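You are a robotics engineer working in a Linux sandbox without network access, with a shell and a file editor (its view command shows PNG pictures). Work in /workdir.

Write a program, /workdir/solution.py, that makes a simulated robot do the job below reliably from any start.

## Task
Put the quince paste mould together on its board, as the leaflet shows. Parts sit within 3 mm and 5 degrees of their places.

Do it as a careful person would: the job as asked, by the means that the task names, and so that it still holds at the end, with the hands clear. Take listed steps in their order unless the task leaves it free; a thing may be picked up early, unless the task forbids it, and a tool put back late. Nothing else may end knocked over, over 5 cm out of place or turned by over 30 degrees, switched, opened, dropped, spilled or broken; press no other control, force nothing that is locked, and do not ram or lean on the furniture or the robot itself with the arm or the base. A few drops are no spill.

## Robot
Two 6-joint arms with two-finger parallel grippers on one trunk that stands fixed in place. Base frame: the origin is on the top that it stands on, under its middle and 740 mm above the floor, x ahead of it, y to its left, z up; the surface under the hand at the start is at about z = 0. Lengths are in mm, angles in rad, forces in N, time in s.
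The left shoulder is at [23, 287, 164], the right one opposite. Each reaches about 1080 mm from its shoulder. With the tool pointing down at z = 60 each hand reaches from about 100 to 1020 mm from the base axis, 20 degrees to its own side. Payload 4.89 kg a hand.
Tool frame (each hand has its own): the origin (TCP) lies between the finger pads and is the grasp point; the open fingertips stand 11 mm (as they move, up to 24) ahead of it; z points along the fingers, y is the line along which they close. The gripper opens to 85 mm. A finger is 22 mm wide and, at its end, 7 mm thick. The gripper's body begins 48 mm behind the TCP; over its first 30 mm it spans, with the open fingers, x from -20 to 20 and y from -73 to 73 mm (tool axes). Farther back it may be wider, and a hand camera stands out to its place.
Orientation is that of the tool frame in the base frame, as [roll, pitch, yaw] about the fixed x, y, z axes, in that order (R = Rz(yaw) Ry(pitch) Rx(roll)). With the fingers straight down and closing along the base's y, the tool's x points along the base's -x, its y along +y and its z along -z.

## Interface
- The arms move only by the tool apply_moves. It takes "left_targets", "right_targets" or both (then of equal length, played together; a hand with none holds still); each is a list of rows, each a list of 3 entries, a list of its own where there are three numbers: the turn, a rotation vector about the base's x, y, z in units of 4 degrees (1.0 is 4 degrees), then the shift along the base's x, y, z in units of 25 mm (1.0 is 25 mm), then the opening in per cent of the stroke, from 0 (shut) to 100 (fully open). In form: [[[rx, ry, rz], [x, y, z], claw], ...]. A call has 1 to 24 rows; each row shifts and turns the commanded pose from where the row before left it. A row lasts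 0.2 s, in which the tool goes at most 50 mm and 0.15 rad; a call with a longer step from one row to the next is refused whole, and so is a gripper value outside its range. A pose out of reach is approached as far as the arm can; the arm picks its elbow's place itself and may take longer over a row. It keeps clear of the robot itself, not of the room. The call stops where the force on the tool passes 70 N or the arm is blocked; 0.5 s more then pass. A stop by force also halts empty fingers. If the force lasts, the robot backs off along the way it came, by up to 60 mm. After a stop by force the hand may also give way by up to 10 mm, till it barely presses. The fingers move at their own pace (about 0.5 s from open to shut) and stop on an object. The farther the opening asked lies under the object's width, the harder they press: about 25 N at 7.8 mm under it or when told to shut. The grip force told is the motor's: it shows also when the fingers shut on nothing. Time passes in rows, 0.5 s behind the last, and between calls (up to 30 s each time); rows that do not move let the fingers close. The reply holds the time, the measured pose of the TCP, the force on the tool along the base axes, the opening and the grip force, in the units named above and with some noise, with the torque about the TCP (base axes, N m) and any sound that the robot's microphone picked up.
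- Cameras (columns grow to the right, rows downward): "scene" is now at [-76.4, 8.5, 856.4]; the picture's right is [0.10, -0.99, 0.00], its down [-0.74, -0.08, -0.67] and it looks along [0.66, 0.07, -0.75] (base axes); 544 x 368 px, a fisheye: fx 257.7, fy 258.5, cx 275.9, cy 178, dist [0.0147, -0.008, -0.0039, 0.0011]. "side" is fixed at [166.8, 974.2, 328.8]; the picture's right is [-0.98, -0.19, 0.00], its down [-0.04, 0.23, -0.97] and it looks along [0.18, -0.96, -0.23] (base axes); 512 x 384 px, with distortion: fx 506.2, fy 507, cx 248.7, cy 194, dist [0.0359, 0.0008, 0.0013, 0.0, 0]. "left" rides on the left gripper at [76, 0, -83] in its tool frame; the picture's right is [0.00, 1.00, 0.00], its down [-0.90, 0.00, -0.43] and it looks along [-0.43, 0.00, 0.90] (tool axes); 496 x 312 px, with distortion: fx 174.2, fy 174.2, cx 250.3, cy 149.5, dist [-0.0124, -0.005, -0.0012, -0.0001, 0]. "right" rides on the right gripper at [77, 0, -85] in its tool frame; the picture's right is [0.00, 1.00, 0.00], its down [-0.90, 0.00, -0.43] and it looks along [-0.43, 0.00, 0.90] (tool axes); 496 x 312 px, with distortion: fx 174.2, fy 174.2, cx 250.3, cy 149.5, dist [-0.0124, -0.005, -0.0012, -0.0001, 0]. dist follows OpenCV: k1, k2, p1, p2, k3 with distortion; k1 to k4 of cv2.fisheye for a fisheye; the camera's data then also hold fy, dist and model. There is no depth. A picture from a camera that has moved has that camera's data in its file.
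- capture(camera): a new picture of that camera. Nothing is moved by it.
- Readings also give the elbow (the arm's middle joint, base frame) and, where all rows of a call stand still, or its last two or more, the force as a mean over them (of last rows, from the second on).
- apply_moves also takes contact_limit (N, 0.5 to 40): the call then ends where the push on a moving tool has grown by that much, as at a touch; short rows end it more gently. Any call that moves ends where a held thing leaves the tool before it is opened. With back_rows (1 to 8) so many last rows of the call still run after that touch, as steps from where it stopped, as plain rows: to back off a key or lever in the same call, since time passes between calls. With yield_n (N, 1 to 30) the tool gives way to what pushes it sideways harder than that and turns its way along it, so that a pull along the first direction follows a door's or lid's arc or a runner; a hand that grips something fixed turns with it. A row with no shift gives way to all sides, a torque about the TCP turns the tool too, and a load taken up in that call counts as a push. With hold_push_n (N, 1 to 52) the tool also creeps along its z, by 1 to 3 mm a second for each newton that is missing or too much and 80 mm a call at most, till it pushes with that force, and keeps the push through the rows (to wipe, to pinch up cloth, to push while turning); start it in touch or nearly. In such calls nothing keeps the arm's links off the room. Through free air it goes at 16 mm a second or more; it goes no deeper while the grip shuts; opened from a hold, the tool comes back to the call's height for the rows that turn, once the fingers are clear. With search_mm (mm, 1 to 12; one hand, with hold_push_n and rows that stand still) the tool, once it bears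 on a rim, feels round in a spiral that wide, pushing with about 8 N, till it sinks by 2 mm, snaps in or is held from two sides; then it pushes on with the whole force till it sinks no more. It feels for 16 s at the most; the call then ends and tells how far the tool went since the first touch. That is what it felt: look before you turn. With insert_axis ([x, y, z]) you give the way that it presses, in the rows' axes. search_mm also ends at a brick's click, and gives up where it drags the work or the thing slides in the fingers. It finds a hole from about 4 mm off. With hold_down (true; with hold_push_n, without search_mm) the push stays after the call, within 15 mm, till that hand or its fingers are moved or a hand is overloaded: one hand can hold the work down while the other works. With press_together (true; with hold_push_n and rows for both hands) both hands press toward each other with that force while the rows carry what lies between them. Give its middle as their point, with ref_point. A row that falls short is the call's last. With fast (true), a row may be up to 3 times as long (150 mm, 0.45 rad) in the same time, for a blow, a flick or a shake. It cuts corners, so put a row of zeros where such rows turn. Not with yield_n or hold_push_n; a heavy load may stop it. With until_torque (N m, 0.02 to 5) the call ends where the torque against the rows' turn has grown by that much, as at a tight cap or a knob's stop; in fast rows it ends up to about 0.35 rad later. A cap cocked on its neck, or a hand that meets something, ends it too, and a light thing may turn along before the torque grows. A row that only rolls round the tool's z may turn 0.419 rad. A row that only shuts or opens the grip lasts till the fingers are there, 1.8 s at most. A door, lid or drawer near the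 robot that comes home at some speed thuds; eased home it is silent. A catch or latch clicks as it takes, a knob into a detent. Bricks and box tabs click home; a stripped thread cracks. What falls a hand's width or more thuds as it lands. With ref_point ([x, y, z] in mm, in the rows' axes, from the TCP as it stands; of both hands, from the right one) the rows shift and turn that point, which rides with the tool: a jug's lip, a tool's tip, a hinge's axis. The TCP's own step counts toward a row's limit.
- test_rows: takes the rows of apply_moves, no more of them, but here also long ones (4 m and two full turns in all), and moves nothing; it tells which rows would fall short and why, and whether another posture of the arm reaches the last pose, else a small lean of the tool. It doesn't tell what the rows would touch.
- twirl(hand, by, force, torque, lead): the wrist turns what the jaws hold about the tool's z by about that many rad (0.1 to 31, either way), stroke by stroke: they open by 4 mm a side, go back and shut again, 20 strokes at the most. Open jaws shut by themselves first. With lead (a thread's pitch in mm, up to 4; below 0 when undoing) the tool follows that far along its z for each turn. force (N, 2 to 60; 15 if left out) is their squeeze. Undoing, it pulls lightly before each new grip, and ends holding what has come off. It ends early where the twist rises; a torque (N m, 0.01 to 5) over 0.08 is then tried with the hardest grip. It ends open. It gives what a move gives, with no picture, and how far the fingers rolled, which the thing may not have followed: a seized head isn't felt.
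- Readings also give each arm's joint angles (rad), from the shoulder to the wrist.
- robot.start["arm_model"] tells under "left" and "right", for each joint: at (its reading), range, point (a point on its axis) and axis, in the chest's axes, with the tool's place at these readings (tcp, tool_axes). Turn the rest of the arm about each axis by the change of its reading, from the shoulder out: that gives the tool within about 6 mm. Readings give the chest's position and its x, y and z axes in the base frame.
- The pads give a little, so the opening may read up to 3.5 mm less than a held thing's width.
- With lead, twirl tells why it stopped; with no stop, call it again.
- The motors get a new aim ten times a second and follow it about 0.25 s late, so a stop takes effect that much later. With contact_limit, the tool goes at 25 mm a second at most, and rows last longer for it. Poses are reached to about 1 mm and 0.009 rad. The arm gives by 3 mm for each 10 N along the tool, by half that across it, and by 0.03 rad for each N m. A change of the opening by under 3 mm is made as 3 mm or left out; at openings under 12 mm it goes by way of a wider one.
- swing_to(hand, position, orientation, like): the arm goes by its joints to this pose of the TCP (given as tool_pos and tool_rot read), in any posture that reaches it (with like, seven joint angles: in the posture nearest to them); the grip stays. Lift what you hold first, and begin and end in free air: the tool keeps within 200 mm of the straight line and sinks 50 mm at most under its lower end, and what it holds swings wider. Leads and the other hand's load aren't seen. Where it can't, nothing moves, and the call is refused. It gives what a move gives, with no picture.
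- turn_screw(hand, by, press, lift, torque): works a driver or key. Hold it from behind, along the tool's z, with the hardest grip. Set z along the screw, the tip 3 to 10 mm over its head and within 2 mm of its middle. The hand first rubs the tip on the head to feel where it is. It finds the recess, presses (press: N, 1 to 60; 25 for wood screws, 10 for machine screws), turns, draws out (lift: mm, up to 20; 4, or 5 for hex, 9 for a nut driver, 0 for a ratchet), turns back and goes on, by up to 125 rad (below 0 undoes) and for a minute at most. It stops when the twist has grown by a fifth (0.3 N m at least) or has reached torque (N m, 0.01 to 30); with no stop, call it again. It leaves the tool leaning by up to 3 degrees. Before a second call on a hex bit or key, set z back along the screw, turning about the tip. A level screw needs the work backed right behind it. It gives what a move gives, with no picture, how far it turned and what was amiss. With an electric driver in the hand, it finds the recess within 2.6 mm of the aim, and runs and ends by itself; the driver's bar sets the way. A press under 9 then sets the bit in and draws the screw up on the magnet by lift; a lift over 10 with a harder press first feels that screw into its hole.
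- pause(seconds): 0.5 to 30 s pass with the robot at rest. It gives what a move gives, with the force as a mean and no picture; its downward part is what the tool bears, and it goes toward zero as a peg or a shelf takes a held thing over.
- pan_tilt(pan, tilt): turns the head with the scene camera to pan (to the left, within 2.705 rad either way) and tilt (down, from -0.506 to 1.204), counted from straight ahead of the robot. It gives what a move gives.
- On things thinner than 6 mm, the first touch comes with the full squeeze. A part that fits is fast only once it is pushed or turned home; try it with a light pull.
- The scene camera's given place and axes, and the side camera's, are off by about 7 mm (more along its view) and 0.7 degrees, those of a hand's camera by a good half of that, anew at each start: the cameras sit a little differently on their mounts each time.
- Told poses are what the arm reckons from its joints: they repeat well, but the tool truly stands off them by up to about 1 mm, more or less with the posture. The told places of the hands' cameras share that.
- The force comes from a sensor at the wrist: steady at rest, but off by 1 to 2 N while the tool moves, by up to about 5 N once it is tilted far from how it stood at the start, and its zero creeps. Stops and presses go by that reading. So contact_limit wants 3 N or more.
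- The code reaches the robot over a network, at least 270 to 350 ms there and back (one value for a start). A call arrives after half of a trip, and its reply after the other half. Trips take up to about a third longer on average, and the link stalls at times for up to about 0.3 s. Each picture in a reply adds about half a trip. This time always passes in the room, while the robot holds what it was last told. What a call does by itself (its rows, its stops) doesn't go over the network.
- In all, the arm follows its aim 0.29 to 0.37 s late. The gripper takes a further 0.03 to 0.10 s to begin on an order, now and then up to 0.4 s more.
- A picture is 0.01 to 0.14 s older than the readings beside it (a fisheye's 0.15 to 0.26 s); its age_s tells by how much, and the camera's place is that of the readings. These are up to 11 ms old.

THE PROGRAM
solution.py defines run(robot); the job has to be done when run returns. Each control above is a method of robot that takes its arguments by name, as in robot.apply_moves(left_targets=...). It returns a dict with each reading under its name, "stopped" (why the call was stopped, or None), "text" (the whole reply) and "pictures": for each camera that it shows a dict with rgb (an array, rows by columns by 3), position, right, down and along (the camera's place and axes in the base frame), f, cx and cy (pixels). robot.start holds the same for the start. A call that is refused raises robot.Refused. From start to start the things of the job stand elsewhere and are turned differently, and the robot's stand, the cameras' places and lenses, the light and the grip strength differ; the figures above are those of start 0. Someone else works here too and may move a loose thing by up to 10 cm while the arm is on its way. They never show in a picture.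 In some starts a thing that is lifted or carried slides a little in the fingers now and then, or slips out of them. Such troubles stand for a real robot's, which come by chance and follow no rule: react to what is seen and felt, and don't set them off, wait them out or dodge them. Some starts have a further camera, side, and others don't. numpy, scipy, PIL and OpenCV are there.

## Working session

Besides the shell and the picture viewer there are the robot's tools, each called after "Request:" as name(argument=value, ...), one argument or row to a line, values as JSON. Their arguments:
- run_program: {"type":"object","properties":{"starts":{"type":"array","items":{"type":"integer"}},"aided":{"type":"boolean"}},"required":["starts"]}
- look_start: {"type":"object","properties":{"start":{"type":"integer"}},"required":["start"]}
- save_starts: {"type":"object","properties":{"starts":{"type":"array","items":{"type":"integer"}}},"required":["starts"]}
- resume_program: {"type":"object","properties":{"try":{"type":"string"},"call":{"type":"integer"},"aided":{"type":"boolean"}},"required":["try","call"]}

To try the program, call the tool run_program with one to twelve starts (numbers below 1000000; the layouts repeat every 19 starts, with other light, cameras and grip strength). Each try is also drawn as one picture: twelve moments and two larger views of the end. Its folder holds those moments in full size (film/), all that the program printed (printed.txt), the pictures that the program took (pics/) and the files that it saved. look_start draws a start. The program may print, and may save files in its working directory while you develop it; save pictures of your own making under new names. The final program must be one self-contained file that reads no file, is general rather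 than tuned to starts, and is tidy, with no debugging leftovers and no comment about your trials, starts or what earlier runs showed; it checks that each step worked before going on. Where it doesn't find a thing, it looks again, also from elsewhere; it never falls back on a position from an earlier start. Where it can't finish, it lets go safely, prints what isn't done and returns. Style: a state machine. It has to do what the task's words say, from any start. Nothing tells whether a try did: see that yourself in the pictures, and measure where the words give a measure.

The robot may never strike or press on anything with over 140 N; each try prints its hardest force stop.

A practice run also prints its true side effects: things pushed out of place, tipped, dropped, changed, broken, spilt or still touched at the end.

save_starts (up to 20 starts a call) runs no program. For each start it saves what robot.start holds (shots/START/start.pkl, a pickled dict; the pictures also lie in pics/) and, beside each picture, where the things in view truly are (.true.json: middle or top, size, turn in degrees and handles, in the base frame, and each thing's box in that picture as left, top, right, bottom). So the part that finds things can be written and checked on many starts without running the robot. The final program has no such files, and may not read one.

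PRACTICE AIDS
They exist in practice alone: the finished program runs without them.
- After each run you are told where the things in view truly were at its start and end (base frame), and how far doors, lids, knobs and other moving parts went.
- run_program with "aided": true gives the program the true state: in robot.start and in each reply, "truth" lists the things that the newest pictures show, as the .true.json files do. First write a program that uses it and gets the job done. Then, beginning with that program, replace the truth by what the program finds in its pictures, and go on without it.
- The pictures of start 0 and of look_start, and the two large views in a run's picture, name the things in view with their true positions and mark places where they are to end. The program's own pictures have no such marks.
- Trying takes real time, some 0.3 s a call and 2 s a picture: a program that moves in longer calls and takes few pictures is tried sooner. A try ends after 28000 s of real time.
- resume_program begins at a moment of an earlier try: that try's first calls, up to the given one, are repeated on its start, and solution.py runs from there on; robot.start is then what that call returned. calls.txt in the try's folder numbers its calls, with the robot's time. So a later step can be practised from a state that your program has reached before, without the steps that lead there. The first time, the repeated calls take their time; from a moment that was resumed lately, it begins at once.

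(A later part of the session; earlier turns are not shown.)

View /workdir/v/scenes0.png

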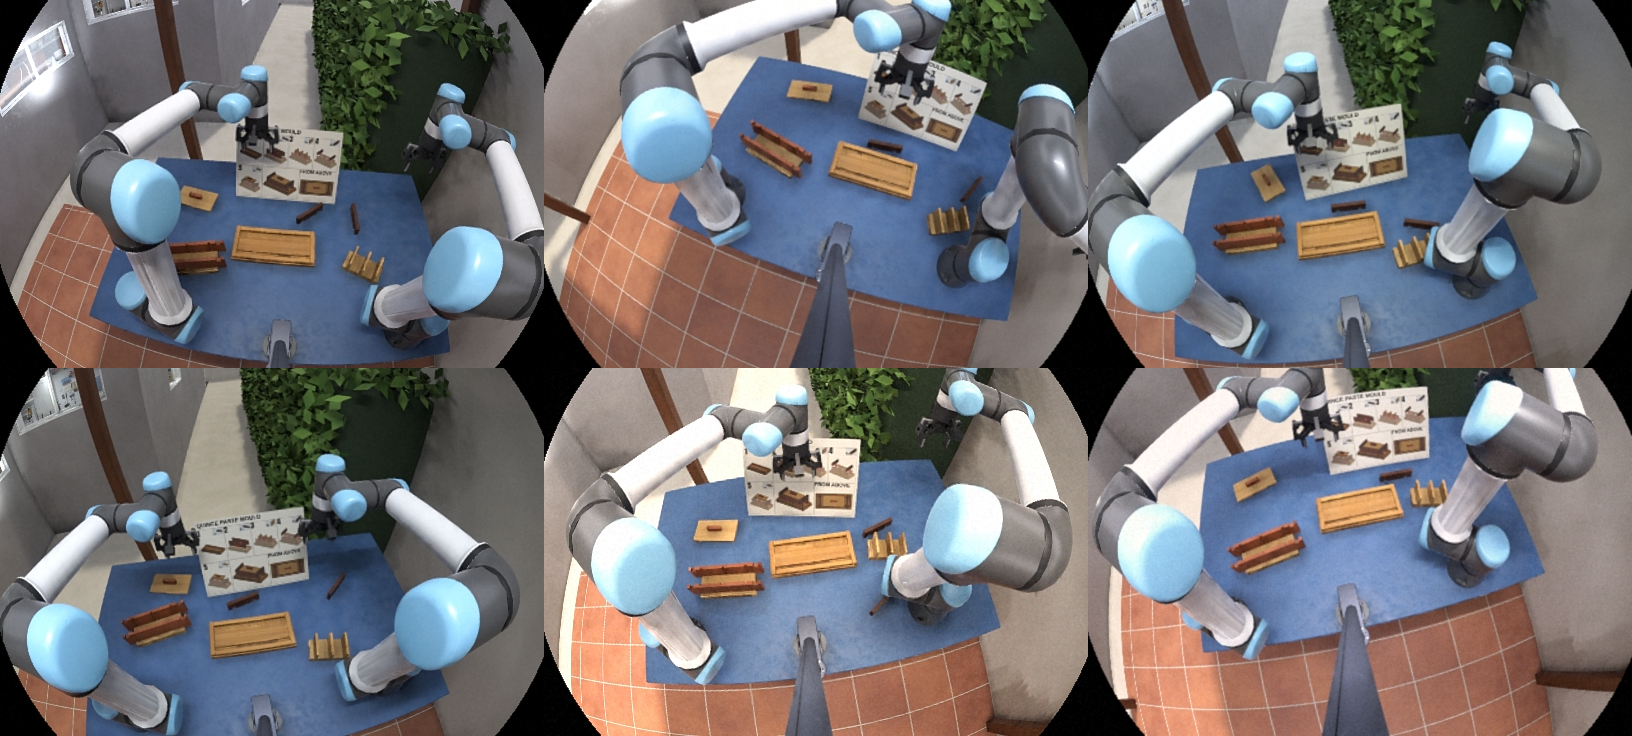

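View /workdir/v/scenes6.png

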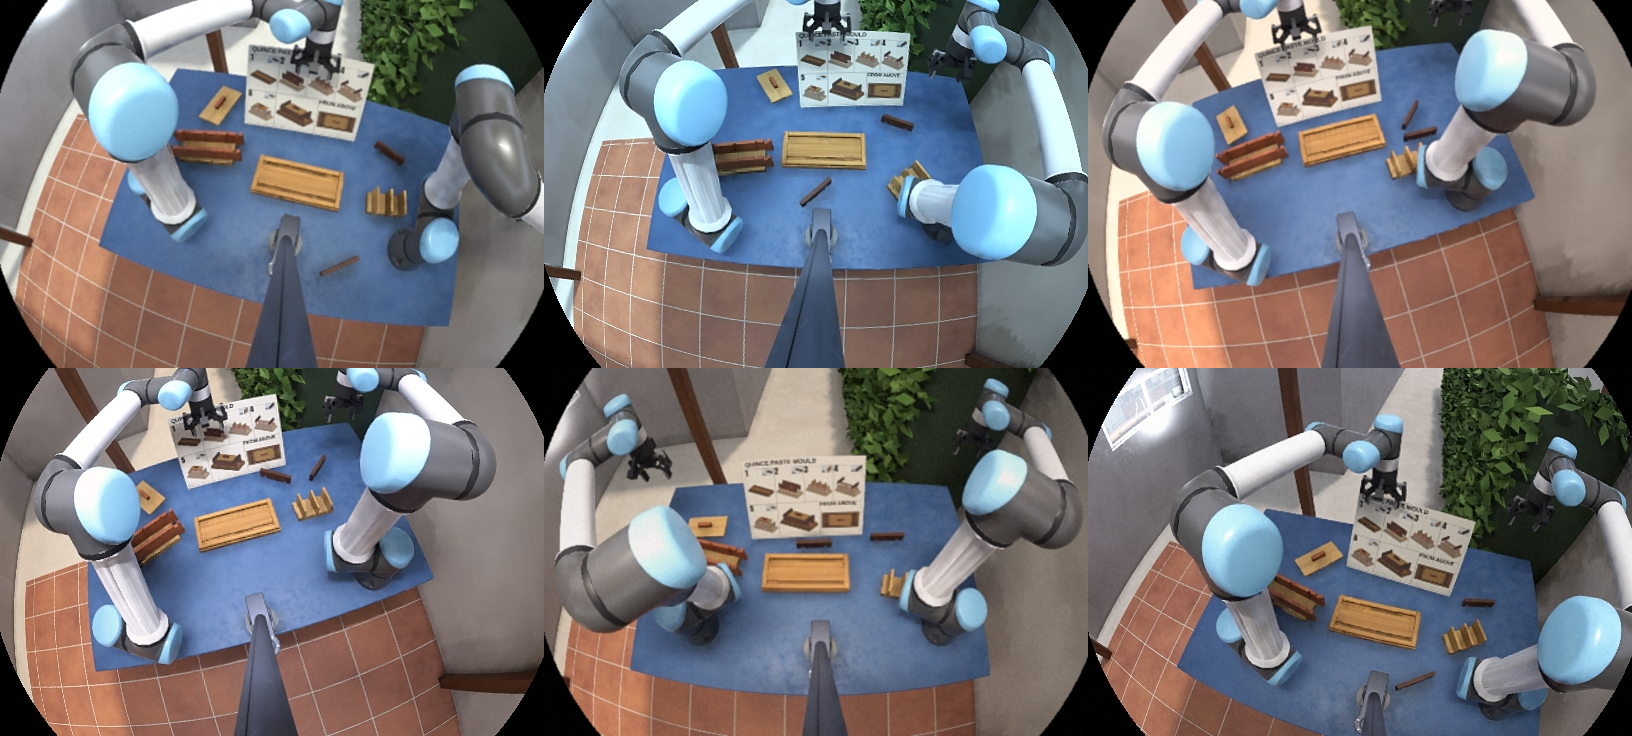

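View /workdir/v/scenes12.png

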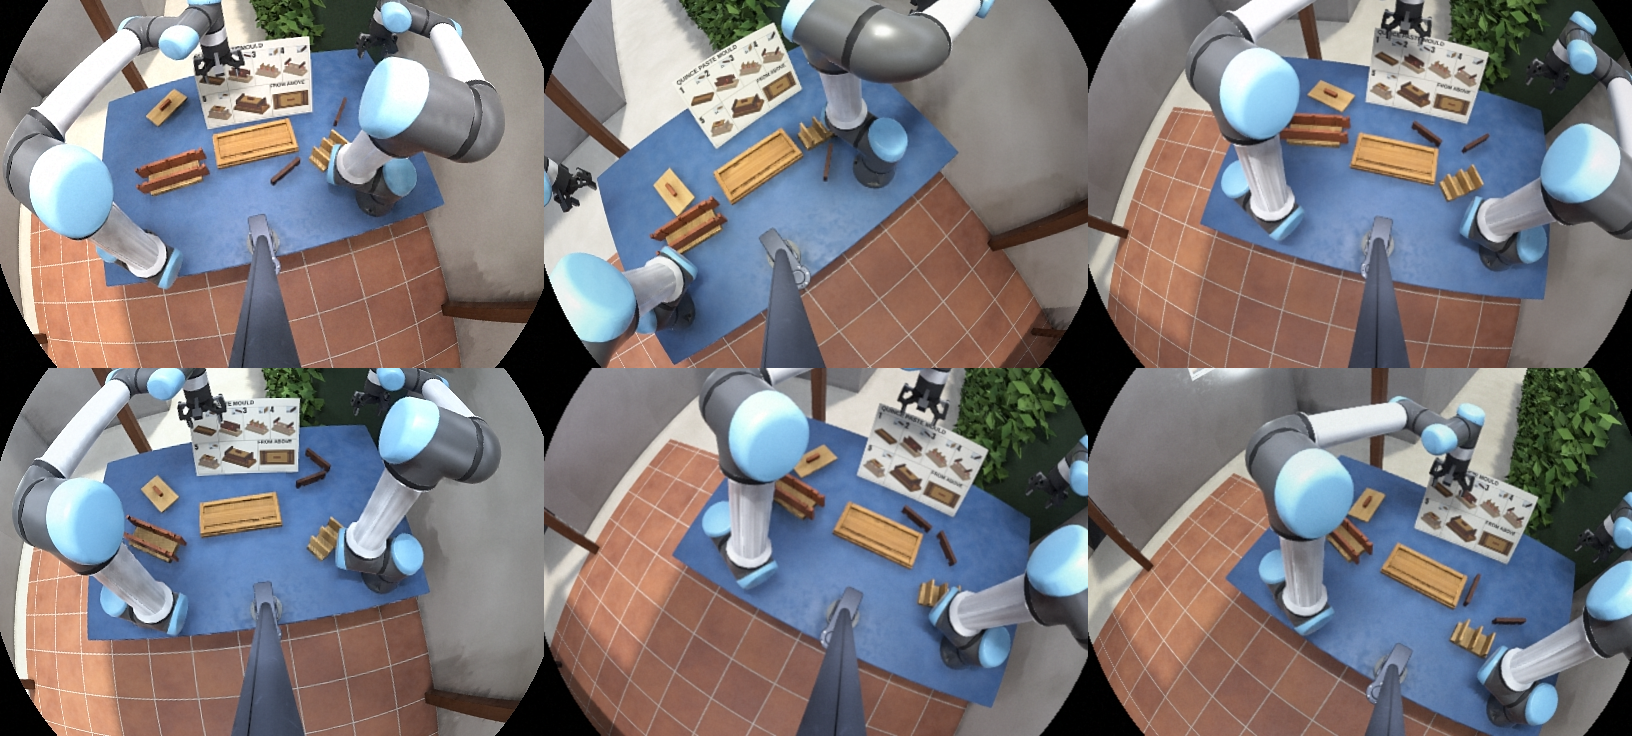

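View /workdir/v/l0.png

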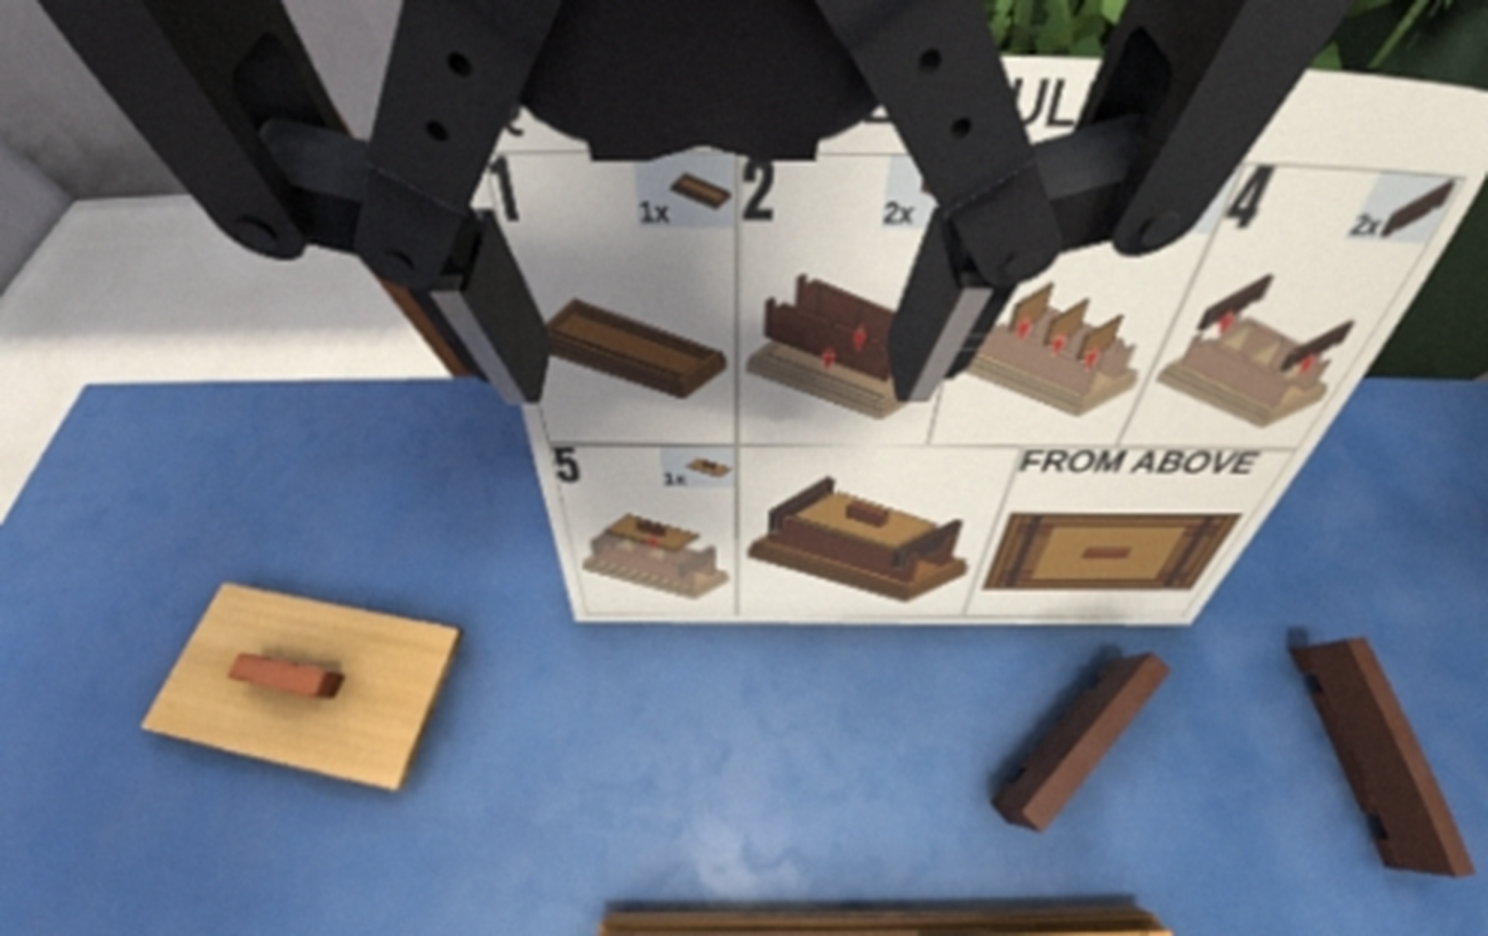

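Request:
look_start(
  start=3,
)

```text
clock: 0.0
left_tool_pos: [524.6, 198.6, 250.0]
left_tool_rot: [3.141, 0.002, 3.141]
left_ft_force: [0.0, 0.0, 0.0]
left_moment: [0.0, 0.0, 0.0]
left_width: 85.2
left_grasp_force: 0.1
left_joint angles: [0.182, 0.04, 0.0, 1.78, 1.82, 1.571, 0.182]
left_elbow: [75.0, 410.0, 589.1]
right_tool_pos: [493.1, -266.8, 264.2]
right_tool_rot: [-3.141, 0.0, 3.141]
right_ft_force: [0.0, 0.0, 0.0]
right_moment: [0.0, 0.0, 0.0]
right_width: 85.2
right_grasp_force: 0.1
right_joint angles: [0.044, -0.105, 0.0, 1.881, 1.778, 1.571, 0.044]
right_elbow: [16.0, -415.1, 587.1]
chest position: [0.1, -0.0, 164.0]
chest axes: [[1.0, 0.0, 0.0], [0.0, 1.0, 0.0], [0.0, 0.0, 1.0]]
head pan, tilt: [-0.18, 0.806]
pictures: runs/002_start3/pics/000_scene.png, runs/002_start3/pics/000_right.png, runs/002_start3/pics/000_left.png, runs/002_start3/pics/000_side.png
```

View /workdir/runs/002_start3/pics/000_scene.png

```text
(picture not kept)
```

View /workdir/runs/002_start3/pics/000_side.png

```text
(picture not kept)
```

```bash
mkdir -p /workdir/dev; cd /workdir/dev; cat > base.py <<'EOF'
import numpy as np, cv2, pickle, time
from scipy.spatial.transform import Rotation as Rot
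def down(yaw):
    "tool pointing down; yaw = direction (rad) of tool's -x (0 = start pose)"
    return Rot.from_euler('xyz',[np.pi,0,np.pi+yaw]).as_matrix()
class H:
    def __init__(s,robot):
        s.r=robot; s.last=robot.start; s.n=0; s.claw={'left':100,'right':100}; s.log=[]
    def pose(s,h):
        return np.array(s.last[h+'_tool_pos']), Rot.from_euler('xyz',s.last[h+'_tool_rot']).as_matrix()
    def rows(s,h,p,R,claw=None,step=45,rstep=0.14):
        p0,R0=s.pose(h)
        if R is None: R=R0
        d=np.array(p,float)-p0; rv=Rot.from_matrix(R@R0.T).as_rotvec()
        n=int(max(1,np.ceil(np.linalg.norm(d)/step),np.ceil(np.linalg.norm(rv)/rstep)))
        if claw is not None: s.claw[h]=claw
        return [[list(map(float,np.degrees(rv)/4/n)),list(map(float,d/25/n)),s.claw[h]]]*n
    def go(s,h,p,R=None,claw=None,step=45,**kw):
        rows=s.rows(h,p,R,claw,step)
        while rows:
            s.last=s.r.apply_moves(**{h+'_targets':rows[:24]},**kw); rows=rows[24:]
            if s.last['stopped']: print('STOP',s.last['stopped']); break
        q,Q=s.pose(h)
        print(h,'go',np.round(p,1),'->',q,'F',s.last[h+'_ft_force'],'w',s.last[h+'_width'],'t',s.last['clock'])
        return s.last
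    def cam_to(s,h,eye,at,up=None):
        "put the hand camera at eye looking at 'at'; picture's down is toward 'up' hint"
        a=np.array(at,float)-eye; a/=np.linalg.norm(a)
        dn=np.array(up if up is not None else [1,0,0.3],float); dn-=a*(dn@a); dn/=np.linalg.norm(dn)
        rt=np.cross(dn,a)
        C=np.array([[0,1,0],[-.903,0,-.43],[-.43,0,.903]]).T
        R=np.array([rt,dn,a]).T@C.T
        R=Rot.from_matrix(R).as_matrix()
        return np.array(eye)-R@[76,0,-83],R
    def cap(s,c,tag=''):
        r=s.r.capture(camera=c)
        p=r['pictures'][c]
        d=dict(p); d['tag']=tag; d['cam']=c; d['truth']=r.get('truth')
        for h in ('left','right'):
            for k in ('_tool_pos','_tool_rot','_width'): d[h+k]=r.get(h+k,s.last.get(h+k))
        pickle.dump(d,open(f'cap{s.n:03d}.pkl','wb')); 
        cv2.imwrite(f'cap{s.n:03d}_{tag}.png',p['rgb'][:,:,::-1]); s.n+=1
        return r
EOF
cat > e1.py <<'EOF'
def run(robot):
    h=H(robot)
    print(robot.start.get('truth'))
    h.go('left',[400,450,300],down(0))
    r=h.go('right',[350,-250,300],down(0))
    print(r['text']); print({k:type(v) for k,v in r.items()}, list(r['pictures']))
    # leaflet
    for y in (-190,-90,10,90):
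        for z,x in ((190,470),(110,420)):
            at=np.array([x+150,y,z-30.]); eye=at+np.array([-130,0,130.])
            p,R=h.cam_to('right',eye,at,[1,0,1])
            p=p+[-15,0,15]
            h.go('right',p,R)
            r=h.cap('right','leaf')
    print(r['text'])
    h.go('right',[330,0,200],down(0)); h.cap('right','board')
    h.go('right',[330,0,100],down(0)); h.cap('right','board')
    h.go('right',[330,-100,70],down(0)); h.cap('right','board')
    h.go('right',[330,-100,70],down(np.pi/2)); h.cap('right','board')
    h.go('right',[330,-100,130],down(np.pi/2))
    h.go('right',[230,-257,130],down(np.pi/2)); h.cap('right','walls')
    h.go('right',[230,-180,110],down(np.pi/2)); h.cap('right','walls')
    h.go('right',[260,-257,130],down(0)); h.cap('right','walls')
    h.go('right',[440,-362,80],down(np.radians(43))); h.cap('right','bar')
    h.go('right',[400,-400,50],down(np.radians(43))); h.cap('right','bar')
    h.go('right',[400,-400,250],down(0))
    h.go('left',[400,350,160],down(0)); h.cap('left','sides')
    h.go('left',[370,350,120],down(np.radians(15))); h.cap('left','sides')
    h.go('left',[360,430,120],down(np.radians(15))); h.cap('left','sides')
    h.go('left',[400,270,120],down(np.radians(15))); h.cap('left','sides')
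    h.go('left',[383,351,120],down(np.radians(-75))); h.cap('left','sides')
    h.go('left',[363,431,120],down(np.radians(-75))); h.cap('left','sides')
    h.go('left',[587,316,120],down(0)); h.cap('left','lid')
    h.cap('scene','scene'); h.cap('side','side')
EOF
cat base.py e1.py > ../solution.py
```

```text
(no output)
```

Request:
run_program(
  starts=[3],
  aided=true,
)

```text
start 3: the program ran to its end; ended at 68 s after 54 calls; force stops 0; side effects: none; picture: runs/003_start3/film.png
truly, at the start (base frame, mm): mould side middle [414.0, 360.0, 47.0], turned -75.0 degrees; mould side middle [352.0, 343.0, 47.0], turned 105.0 degrees; cross wall middle [213.0, -208.0, 43.0], turned -11.0 degrees; cross wall middle [204.0, -257.0, 43.0], turned -11.0 degrees; cross wall middle [195.0, -306.0, 43.0], turned -11.0 degrees; dark tie bar middle [457.0, -362.0, 21.0], turned 133.0 degrees; dark tie bar middle [454.0, 13.0, 21.0], turned -74.0 degrees; mould lid middle [587.0, 316.0, 19.0], turned 81.0 degrees; leaflet middle [610.0, -52.0, 133.0], turned -87.0 degrees; long rack middle [383.0, 351.0, 13.0], turned -75.0 degrees; mould board middle [310.0, 0.0, 17.0], turned -90.0 degrees; short rack middle [204.0, -257.0, 13.0], turned -11.0 degrees
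truly, at the end (base frame, mm): mould side middle [414.0, 360.0, 47.0], turned -75.0 degrees; mould side middle [352.0, 343.0, 47.0], turned 105.0 degrees; cross wall middle [213.0, -208.0, 43.0], turned -11.0 degrees; cross wall middle [204.0, -257.0, 43.0], turned -11.0 degrees; cross wall middle [195.0, -306.0, 43.0], turned -11.0 degrees; dark tie bar middle [457.0, -362.0, 21.0], turned 133.0 degrees; dark tie bar middle [454.0, 13.0, 21.0], turned -74.0 degrees; mould lid middle [587.0, 316.0, 19.0], turned 81.0 degrees; long rack middle [383.0, 351.0, 13.0], turned -75.0 degrees; short rack middle [204.0, -257.0, 13.0], turned -11.0 degrees; leaflet middle [610.0, -52.0, 133.0], turned -87.0 degrees; mould board middle [310.0, 0.0, 17.0], turned -90.0 degrees
<class 'float'>, 'right_joint angles': <class 'list'>, 'right_elbow': <class 'list'>, "right joints allow a turn about the tool's z of": <class 'list'>, 'chest position': <class 'list'>, 'chest axes': <class 'list'>, 'head pan, tilt': <class 'list'>, 'truth': <class 'list'>, 'pictures': <class 'dict'>} []
right go [ 574.4 -190.   252.2] -> [ 575.1 -190.2  251.7] F [-0.3, -0.3, 0.3] w 85.2 t 6.5
right go [ 524.4 -190.   172.2] -> [ 524.  -189.8  173. ] F [0.7, -0.4, 0.4] w 85.2 t 8.6
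right go [574.4 -90.  252.2] -> [574.4 -89.5 251.6] F [-0.6, -0.3, -0.2] w 85.2 t 10.8
right go [524.4 -90.  172.2] -> [524.8 -90.2 172.4] F [0.2, -0.4, -0.1] w 85.2 t 12.9
right go [574.4  10.  252.2] -> [573.9  10.3 252. ] F [0.5, -0.5, 0.2] w 85.2 t 15.2
right go [524.4  10.  172.2] -> [524.8   9.9 171.9] F [0.4, 0.0, -0.3] w 85.2 t 17.3
right go [574.4  90.  252.2] -> [574.   90.  251.9] F [-0.9, -0.2, -0.2] w 85.2 t 19.4
right go [524.4  90.  172.2] -> [525.2  89.9 173.1] F [0.1, 0.1, 0.2] w 85.2 t 21.6
taken
right go [330   0 200] -> [ 3.292e+02 -1.000e-01  1.999e+02] F [-0.5, -0.8, 0.9] w 85.2 t 24.1
right go [330   0 100] -> [330.9  -0.   99.9] F [-0.5, -1.1, 0.2] w 85.2 t 26.3
right go [ 330 -100   70] -> [329.5 -99.9  70. ] F [-0.2, -1.3, 0.6] w 85.2 t 28.4
right go [ 330 -100   70] -> [329.3 -99.8  69.6] F [0.1, 0.4, 0.5] w 85.2 t 32.2
right go [ 330 -100  130] -> [330.2 -99.9 130.2] F [-0.1, -0.9, -0.2] w 85.2 t 34.1
right go [ 230 -257  130] -> [ 230.6 -256.3  130.3] F [-0.1, -0.2, 0.1] w 85.2 t 36.2
right go [ 230 -180  110] -> [ 229.6 -180.9  109.8] F [-0.1, -0.9, 0.7] w 85.2 t 38.2
right go [ 260 -257  130] -> [ 259.8 -256.3  130.5] F [-0.1, -0.6, 0.4] w 85.2 t 42.1
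right go [ 440 -362   80] -> [ 439.1 -362.2   79.2] F [0.4, -1.0, 0.2] w 85.2 t 44.9
right go [ 400 -400   50] -> [ 400.5 -399.2   50.7] F [-0.5, -0.5, 0.8] w 85.2 t 46.8
right go [ 400 -400  250] -> [ 399.8 -399.9  250.4] F [0.2, -0.7, 0.1] w 85.2 t 49.4
left go [400 350 160] -> [399.8 350.3 161. ] F [-0.3, -0.3, -0.1] w 85.2 t 51.2
left go [370 350 120] -> [370.2 349.8 119.4] F [-0.7, -0.4, -0.3] w 85.2 t 53.1
left go [360 430 120] -> [359.5 429.8 120.2] F [-0.7, -0.3, -0.5] w 85.2 t 55.0
left go [400 270 120] -> [400.2 270.  119.3] F [-0.8, 0.7, -0.5] w 85.2 t 57.4
left go [383 351 120] -> [383.5 351.9 121.1] F [-0.1, 0.1, 0.0] w 85.2 t 61.3
left go [363 431 120] -> [363.1 430.6 120. ] F [-0.3, -0.2, -0.8] w 85.2 t 63.2
left go [587 316 120] -> [587.7 315.1 120.2] F [-0.5, 0.2, 0.1] w 85.2 t 66.8
```

```bash
cd /workdir; ls runs/003_start3 runs/003_start3/pics; head -c 6000 runs/003_start3/printed.txt | cut -c1-700; head -20 runs/003_start3/calls.txt | cut -c1-200
```

```text
runs/003_start3:
calls.txt
cap000.pkl
cap000_leaf.png
cap001.pkl
cap001_leaf.png
cap002.pkl
cap002_leaf.png
cap003.pkl
cap003_leaf.png
cap004.pkl
cap004_leaf.png
cap005.pkl
cap005_leaf.png
cap006.pkl
cap006_leaf.png
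cap007.pkl
cap007_leaf.png
cap008.pkl
cap008_board.png
cap009.pkl
cap009_board.png
cap010.pkl
cap010_board.png
cap011.pkl
cap011_board.png
cap012.pkl
cap012_walls.png
cap013.pkl
cap013_walls.png
cap014.pkl
cap014_walls.png
cap015.pkl
cap015_bar.png
cap016.pkl
cap016_bar.png
cap017.pkl
cap017_sides.png
cap018.pkl
cap018_sides.png
cap019.pkl
cap019_sides.png
cap020.pkl
cap020_sides.png
cap021.pkl
cap021_sides.png
cap022.pkl
cap022_sides.png
cap023.pkl
cap023_lid.png
cap024.pkl
cap024_scene.png
cap025.pkl
cap025_side.png
film
film.png
pics
printed.txt
solution.py

runs/003_start3/pics:
000_left.json
000_left.png
000_right.json
000_right.png
000_scene.json
000_scene.png
000_side.json
000_side.png
005_right.json
005_right.png
007_right.json
007_right.png
009_right.json
009_right.png
012_right.json
012_right.png
014_right.json
014_right.png
016_right.json
016_right.png
019_right.json
019_right.png
021_right.json
021_right.png
023_right.json
023_right.png
026_right.json
026_right.png
028_right.json
028_right.png
031_right.json
031_right.png
034_right.json
034_right.png
037_right.json
037_right.png
039_right.json
039_right.png
042_right.json
042_right.png
044_right.json
044_right.png
048_left.json
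048_left.png
050_left.json
050_left.png
052_left.json
052_left.png
055_left.json
055_left.png
057_left.json
057_left.png
060_left.json
060_left.png
062_left.json
062_left.png
063_scene.json
063_scene.png
064_side.json
064_side.png
[{'name': 'mould side', 'centre': [414.0, 360.0, 47.0], 'size': [260.0, 12.0, 70.0], 'yaw': -75.0, 'tilt': 0, 'foot_top_z': [12.0, 82.0]}, {'name': 'mould side', 'centre': [352.0, 343.0, 47.0], 'size': [260.0, 12.0, 70.0], 'yaw': 105.0, 'tilt': 0, 'foot_top_z': [12.0, 82.0]}, {'name': 'cross wall', 'centre': [213.0, -208.0, 43.0], 'size': [80.0, 8.0, 61.0], 'yaw': -11.0, 'tilt': 0, 'foot_top_z': [12.0, 73.0]}, {'name': 'cross wall', 'centre': [204.0, -257.0, 43.0], 'size': [80.0, 8.0, 61.0], 'yaw': -11.0, 'tilt': 0, 'foot_top_z': [12.0, 73.0]}, {'name': 'cross wall', 'centre': [195.0, -306.0, 43.0], 'size': [80.0, 8.0, 61.0], 'yaw': -11.0, 'tilt': 0, 'foot_top_z': [12.0, 73.0]}, {'name': 'da
left go [400 450 300] -> [400.  449.5 299.4] F [-0.3, -0.2, 0.1] w 85.2 t 2.3
right go [ 350 -250  300] -> [ 349.4 -250.1  300.1] F [-0.2, -0.2, 0.9] w 85.2 t 4.1
clock: 4.1
left_tool_pos: [400.1, 449.6, 299.4]
left_tool_rot: [3.141, 0.0, 3.141]
left_ft_force: [-0.3, -0.3, 0.2]
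left_moment: [0.05, -0.05, 0.0]
left_width: 85.2
left_grasp_force: 0.0
left_joint angles: [-0.49, -0.431, 0.0, 2.025, 1.593, 1.571, -0.489]
left_elbow: [-94.1, 330.0, 550.1]
right_tool_pos: [349.4, -250.1, 300.1]
right_tool_rot: [-3.142, 0.003, 3.141]
right_ft_force: [-0.2, -0.2, 0.9]
right_moment: [0.04, -0.02, -0.01]
right_width: 85.2
right_grasp_force: 0.0
right_joint angles: [0.12, -0.45, 0.0, 2.033, 1.587, 1.571, 0.12]
right_elbow: [-125.0, -434.8, 547.0]
right joints allow a turn about the tool's z of: [2.793, -3.142]
chest position: [0.1, -0.0, 164.0]
chest axes: [[1.0, -0.0001, 0.0], [0.0001, 1.0, 0.0], [0.0, 0.0, 1.0]]
head pan, tilt: [-0.18, 0.806]
{'stopped': <class 'NoneType'>, 'text': <class 'str'>, 'clock': <class 'float'>, 'left_tool_pos': <class 'list'>, 'left_tool_rot': <class 'list'>, 'left_ft_force': <class 'list'>, 'left_moment': <class 'list'>, 'left_width': <class 'float'>, 'left_grasp_force': <class 'float'>, 'left_joint angles': <class 'list'>, 'left_elbow': <class 'list'>, 'right_tool_pos': <class 'list'>, 'right_tool_rot': <class 'list'>, 'right_ft_force': <class 'list'>, 'right_moment': <class 'list'>, 'right_width': <class 'float'>, 'right_grasp_force': <class 'float'>, 'right_joint angles': <class 'list'>, 'right_elbow': <class 'list'>, "right joints allow a turn about the tool's z of": <class 'list'>, 'chest positio
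right go [ 574.4 -190.   252.2] -> [ 575.1 -190.2  251.7] F [-0.3, -0.3, 0.3] w 85.2 t 6.5
right go [ 524.4 -190.   172.2] -> [ 524.  -189.8  173. ] F [0.7, -0.4, 0.4] w 85.2 t 8.6
right go [574.4 -90.  252.2] -> [574.4 -89.5 251.6] F [-0.6, -0.3, -0.2] w 85.2 t 10.8
right go [524.4 -90.  172.2] -> [524.8 -90.2 172.4] F [0.2, -0.4, -0.1] w 85.2 t 12.9
right go [574.4  10.  252.2] -> [573.9  10.3 252. ] F [0.5, -0.5, 0.2] w 85.2 t 15.2
right go [524.4  10.  172.2] -> [524.8   9.9 171.9] F [0.4, 0.0, -0.3] w 85.2 t 17.3
right go [574.4  90.  252.2] -> [574.   90.  251.9] F [-0.9, -0.2, -0.2] w 85.2 t 19.4
right go [524.4  90.  172.2] -> [525.2  89.9 173.1] F [0.1, 0.1, 0.2] w 85.2 t 21.6
taken
right go [330   0 200] -> [ 3.292e+02 -1.000e-01  1.999e+02] F [-0.5, -0.8, 0.9] w 85.2 t 24.1
right go [330   0 100] -> [330.9  -0.   99.9] F [-0.5, -1.1, 0.2] w 85.2 t 26.3
right go [ 330 -100   70] -> [329.5 -99.9  70. ] F [-0.2, -1.3, 0.6] w 85.2 t 28.4
right go [ 330 -100   70] -> [329.3 -99.8  69.6] F [0.1, 0.4, 0.5] w 85.2 t 32.2
right go [ 330 -100  130] -> [330.2 -99.9 130.2] F [-0.1, -0.9, -0.2] w 85.2 t 34.1
right go [ 230 -257  130] -> [ 230.6 -256.3  130.3] F [-0.1, -0.2, 0.1] w 85.2 t 36.2
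right go [ 230 -180  110] -> [ 229.6 -180.9  109.8] F [-0.1, -0.9, 0.7] w 85.2 t 38.2
right go [ 260 -257  130] -> [ 259.8 -256.3  130.5] F [-0.1, -0.6, 0.4] w 85.2 t 42.1
right go [ 440 -362   80] -> [ 439.1 -362.2   79.2] F [0.4, -1.0, 0.2] w 85.2 t 44.9
right go [ 400 -400   50] -> [ 400.5 -399.2   50.7] F [-0.5, -0.5, 0.8] w 85.2 t 46.8
right go [ 400 -400  250] -> [ 399.8 -399.9  250.4] F [0.2, -0.7, 0.1] w 85.2 t 49.4
left go [400 350 160] -> [399.8 350.3 161. ] F [-0.3, -0.3, -0.1] w 85.2 t 51.2
left go [370 350 120] -> [370.2 349.8 119.4] F [-0.7, -0.4, -0.3] w 85.2 t 53.1
left go [360 430 120] -> [359.5 429.8 120.2] F [-0.7, -0.3, -0.5] w 85.2 t 55.0
left go [400 270 120] -> [400.2 270.  119.3] F [-0.8, 0.7, -0.5] w 85.2 t 57.4
left go [383 351 120] -> [383.5 351.9 121.1] F [-0.1, 0.1, 0.0] w 85.2 t 61.3
left go [363 431 120] -> [363.1 430.6 120. ] F [-0.3, -0.2, -0.8] w 85.2 t 63.2
left go [587 316 120] -> [587.7 315.1 120.2] F [-0.5, 0.2, 0.1] w 85.2 t 66.8
1 2.3 s apply_moves
2 4.1 s apply_moves
3 6.5 s apply_moves
4 6.8 s capture
5 8.6 s apply_moves
6 8.9 s capture
7 10.8 s apply_moves
8 11.2 s capture
9 12.9 s apply_moves
10 13.2 s capture
11 15.2 s apply_moves
12 15.5 s capture
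13 17.3 s apply_moves
14 17.7 s capture
15 19.4 s apply_moves
16 19.8 s capture
17 21.6 s apply_moves
18 21.9 s capture
19 24.1 s apply_moves
20 24.4 s capture
```

```bash
cd /workdir; cat > dev/mont.py <<'EOF'
import sys,cv2,numpy as np
# mont.py out scale cols files...
out,sc,cols=sys.argv[1],float(sys.argv[2]),int(sys.argv[3])
ims=[]
for f in sys.argv[4:]:
    im=cv2.imread(f)
    if im.shape[1]==496: im=im[::-1,::-1]
    im=cv2.resize(np.ascontiguousarray(im),None,fx=sc,fy=sc,interpolation=cv2.INTER_CUBIC)
    im=(255*(im/255.)**0.8).astype(np.uint8)
    cv2.putText(im,f.split('/')[-1][:-4],(5,15),0,0.5,(0,255,255),1)
    ims.append(im)
h=max(i.shape[0] for i in ims);w=max(i.shape[1] for i in ims)
rows=(len(ims)+cols-1)//cols
W=np.zeros((rows*h,cols*w,3),np.uint8)
for k,i in enumerate(ims): W[k//cols*h:k//cols*h+i.shape[0],k%cols*w:k%cols*w+i.shape[1]]=i
cv2.imwrite(out,W)
EOF
R=runs/003_start3; python3 dev/mont.py v/a.png 1.8 2 $R/cap00[0246]*.png;  python3 dev/mont.py v/b.png 1.8 2 $R/cap00[1357]*.png; python3 dev/mont.py v/c.png 1.8 2 $R/cap00[89]*.png $R/cap01[01]*.png; python3 dev/mont.py v/d.png 1.8 2 $R/cap01[2-7]*.png;  python3 dev/mont.py v/e.png 1.8 2 $R/cap01[89]*.png $R/cap02[0-3]*.png
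```

```text
(no output)
```

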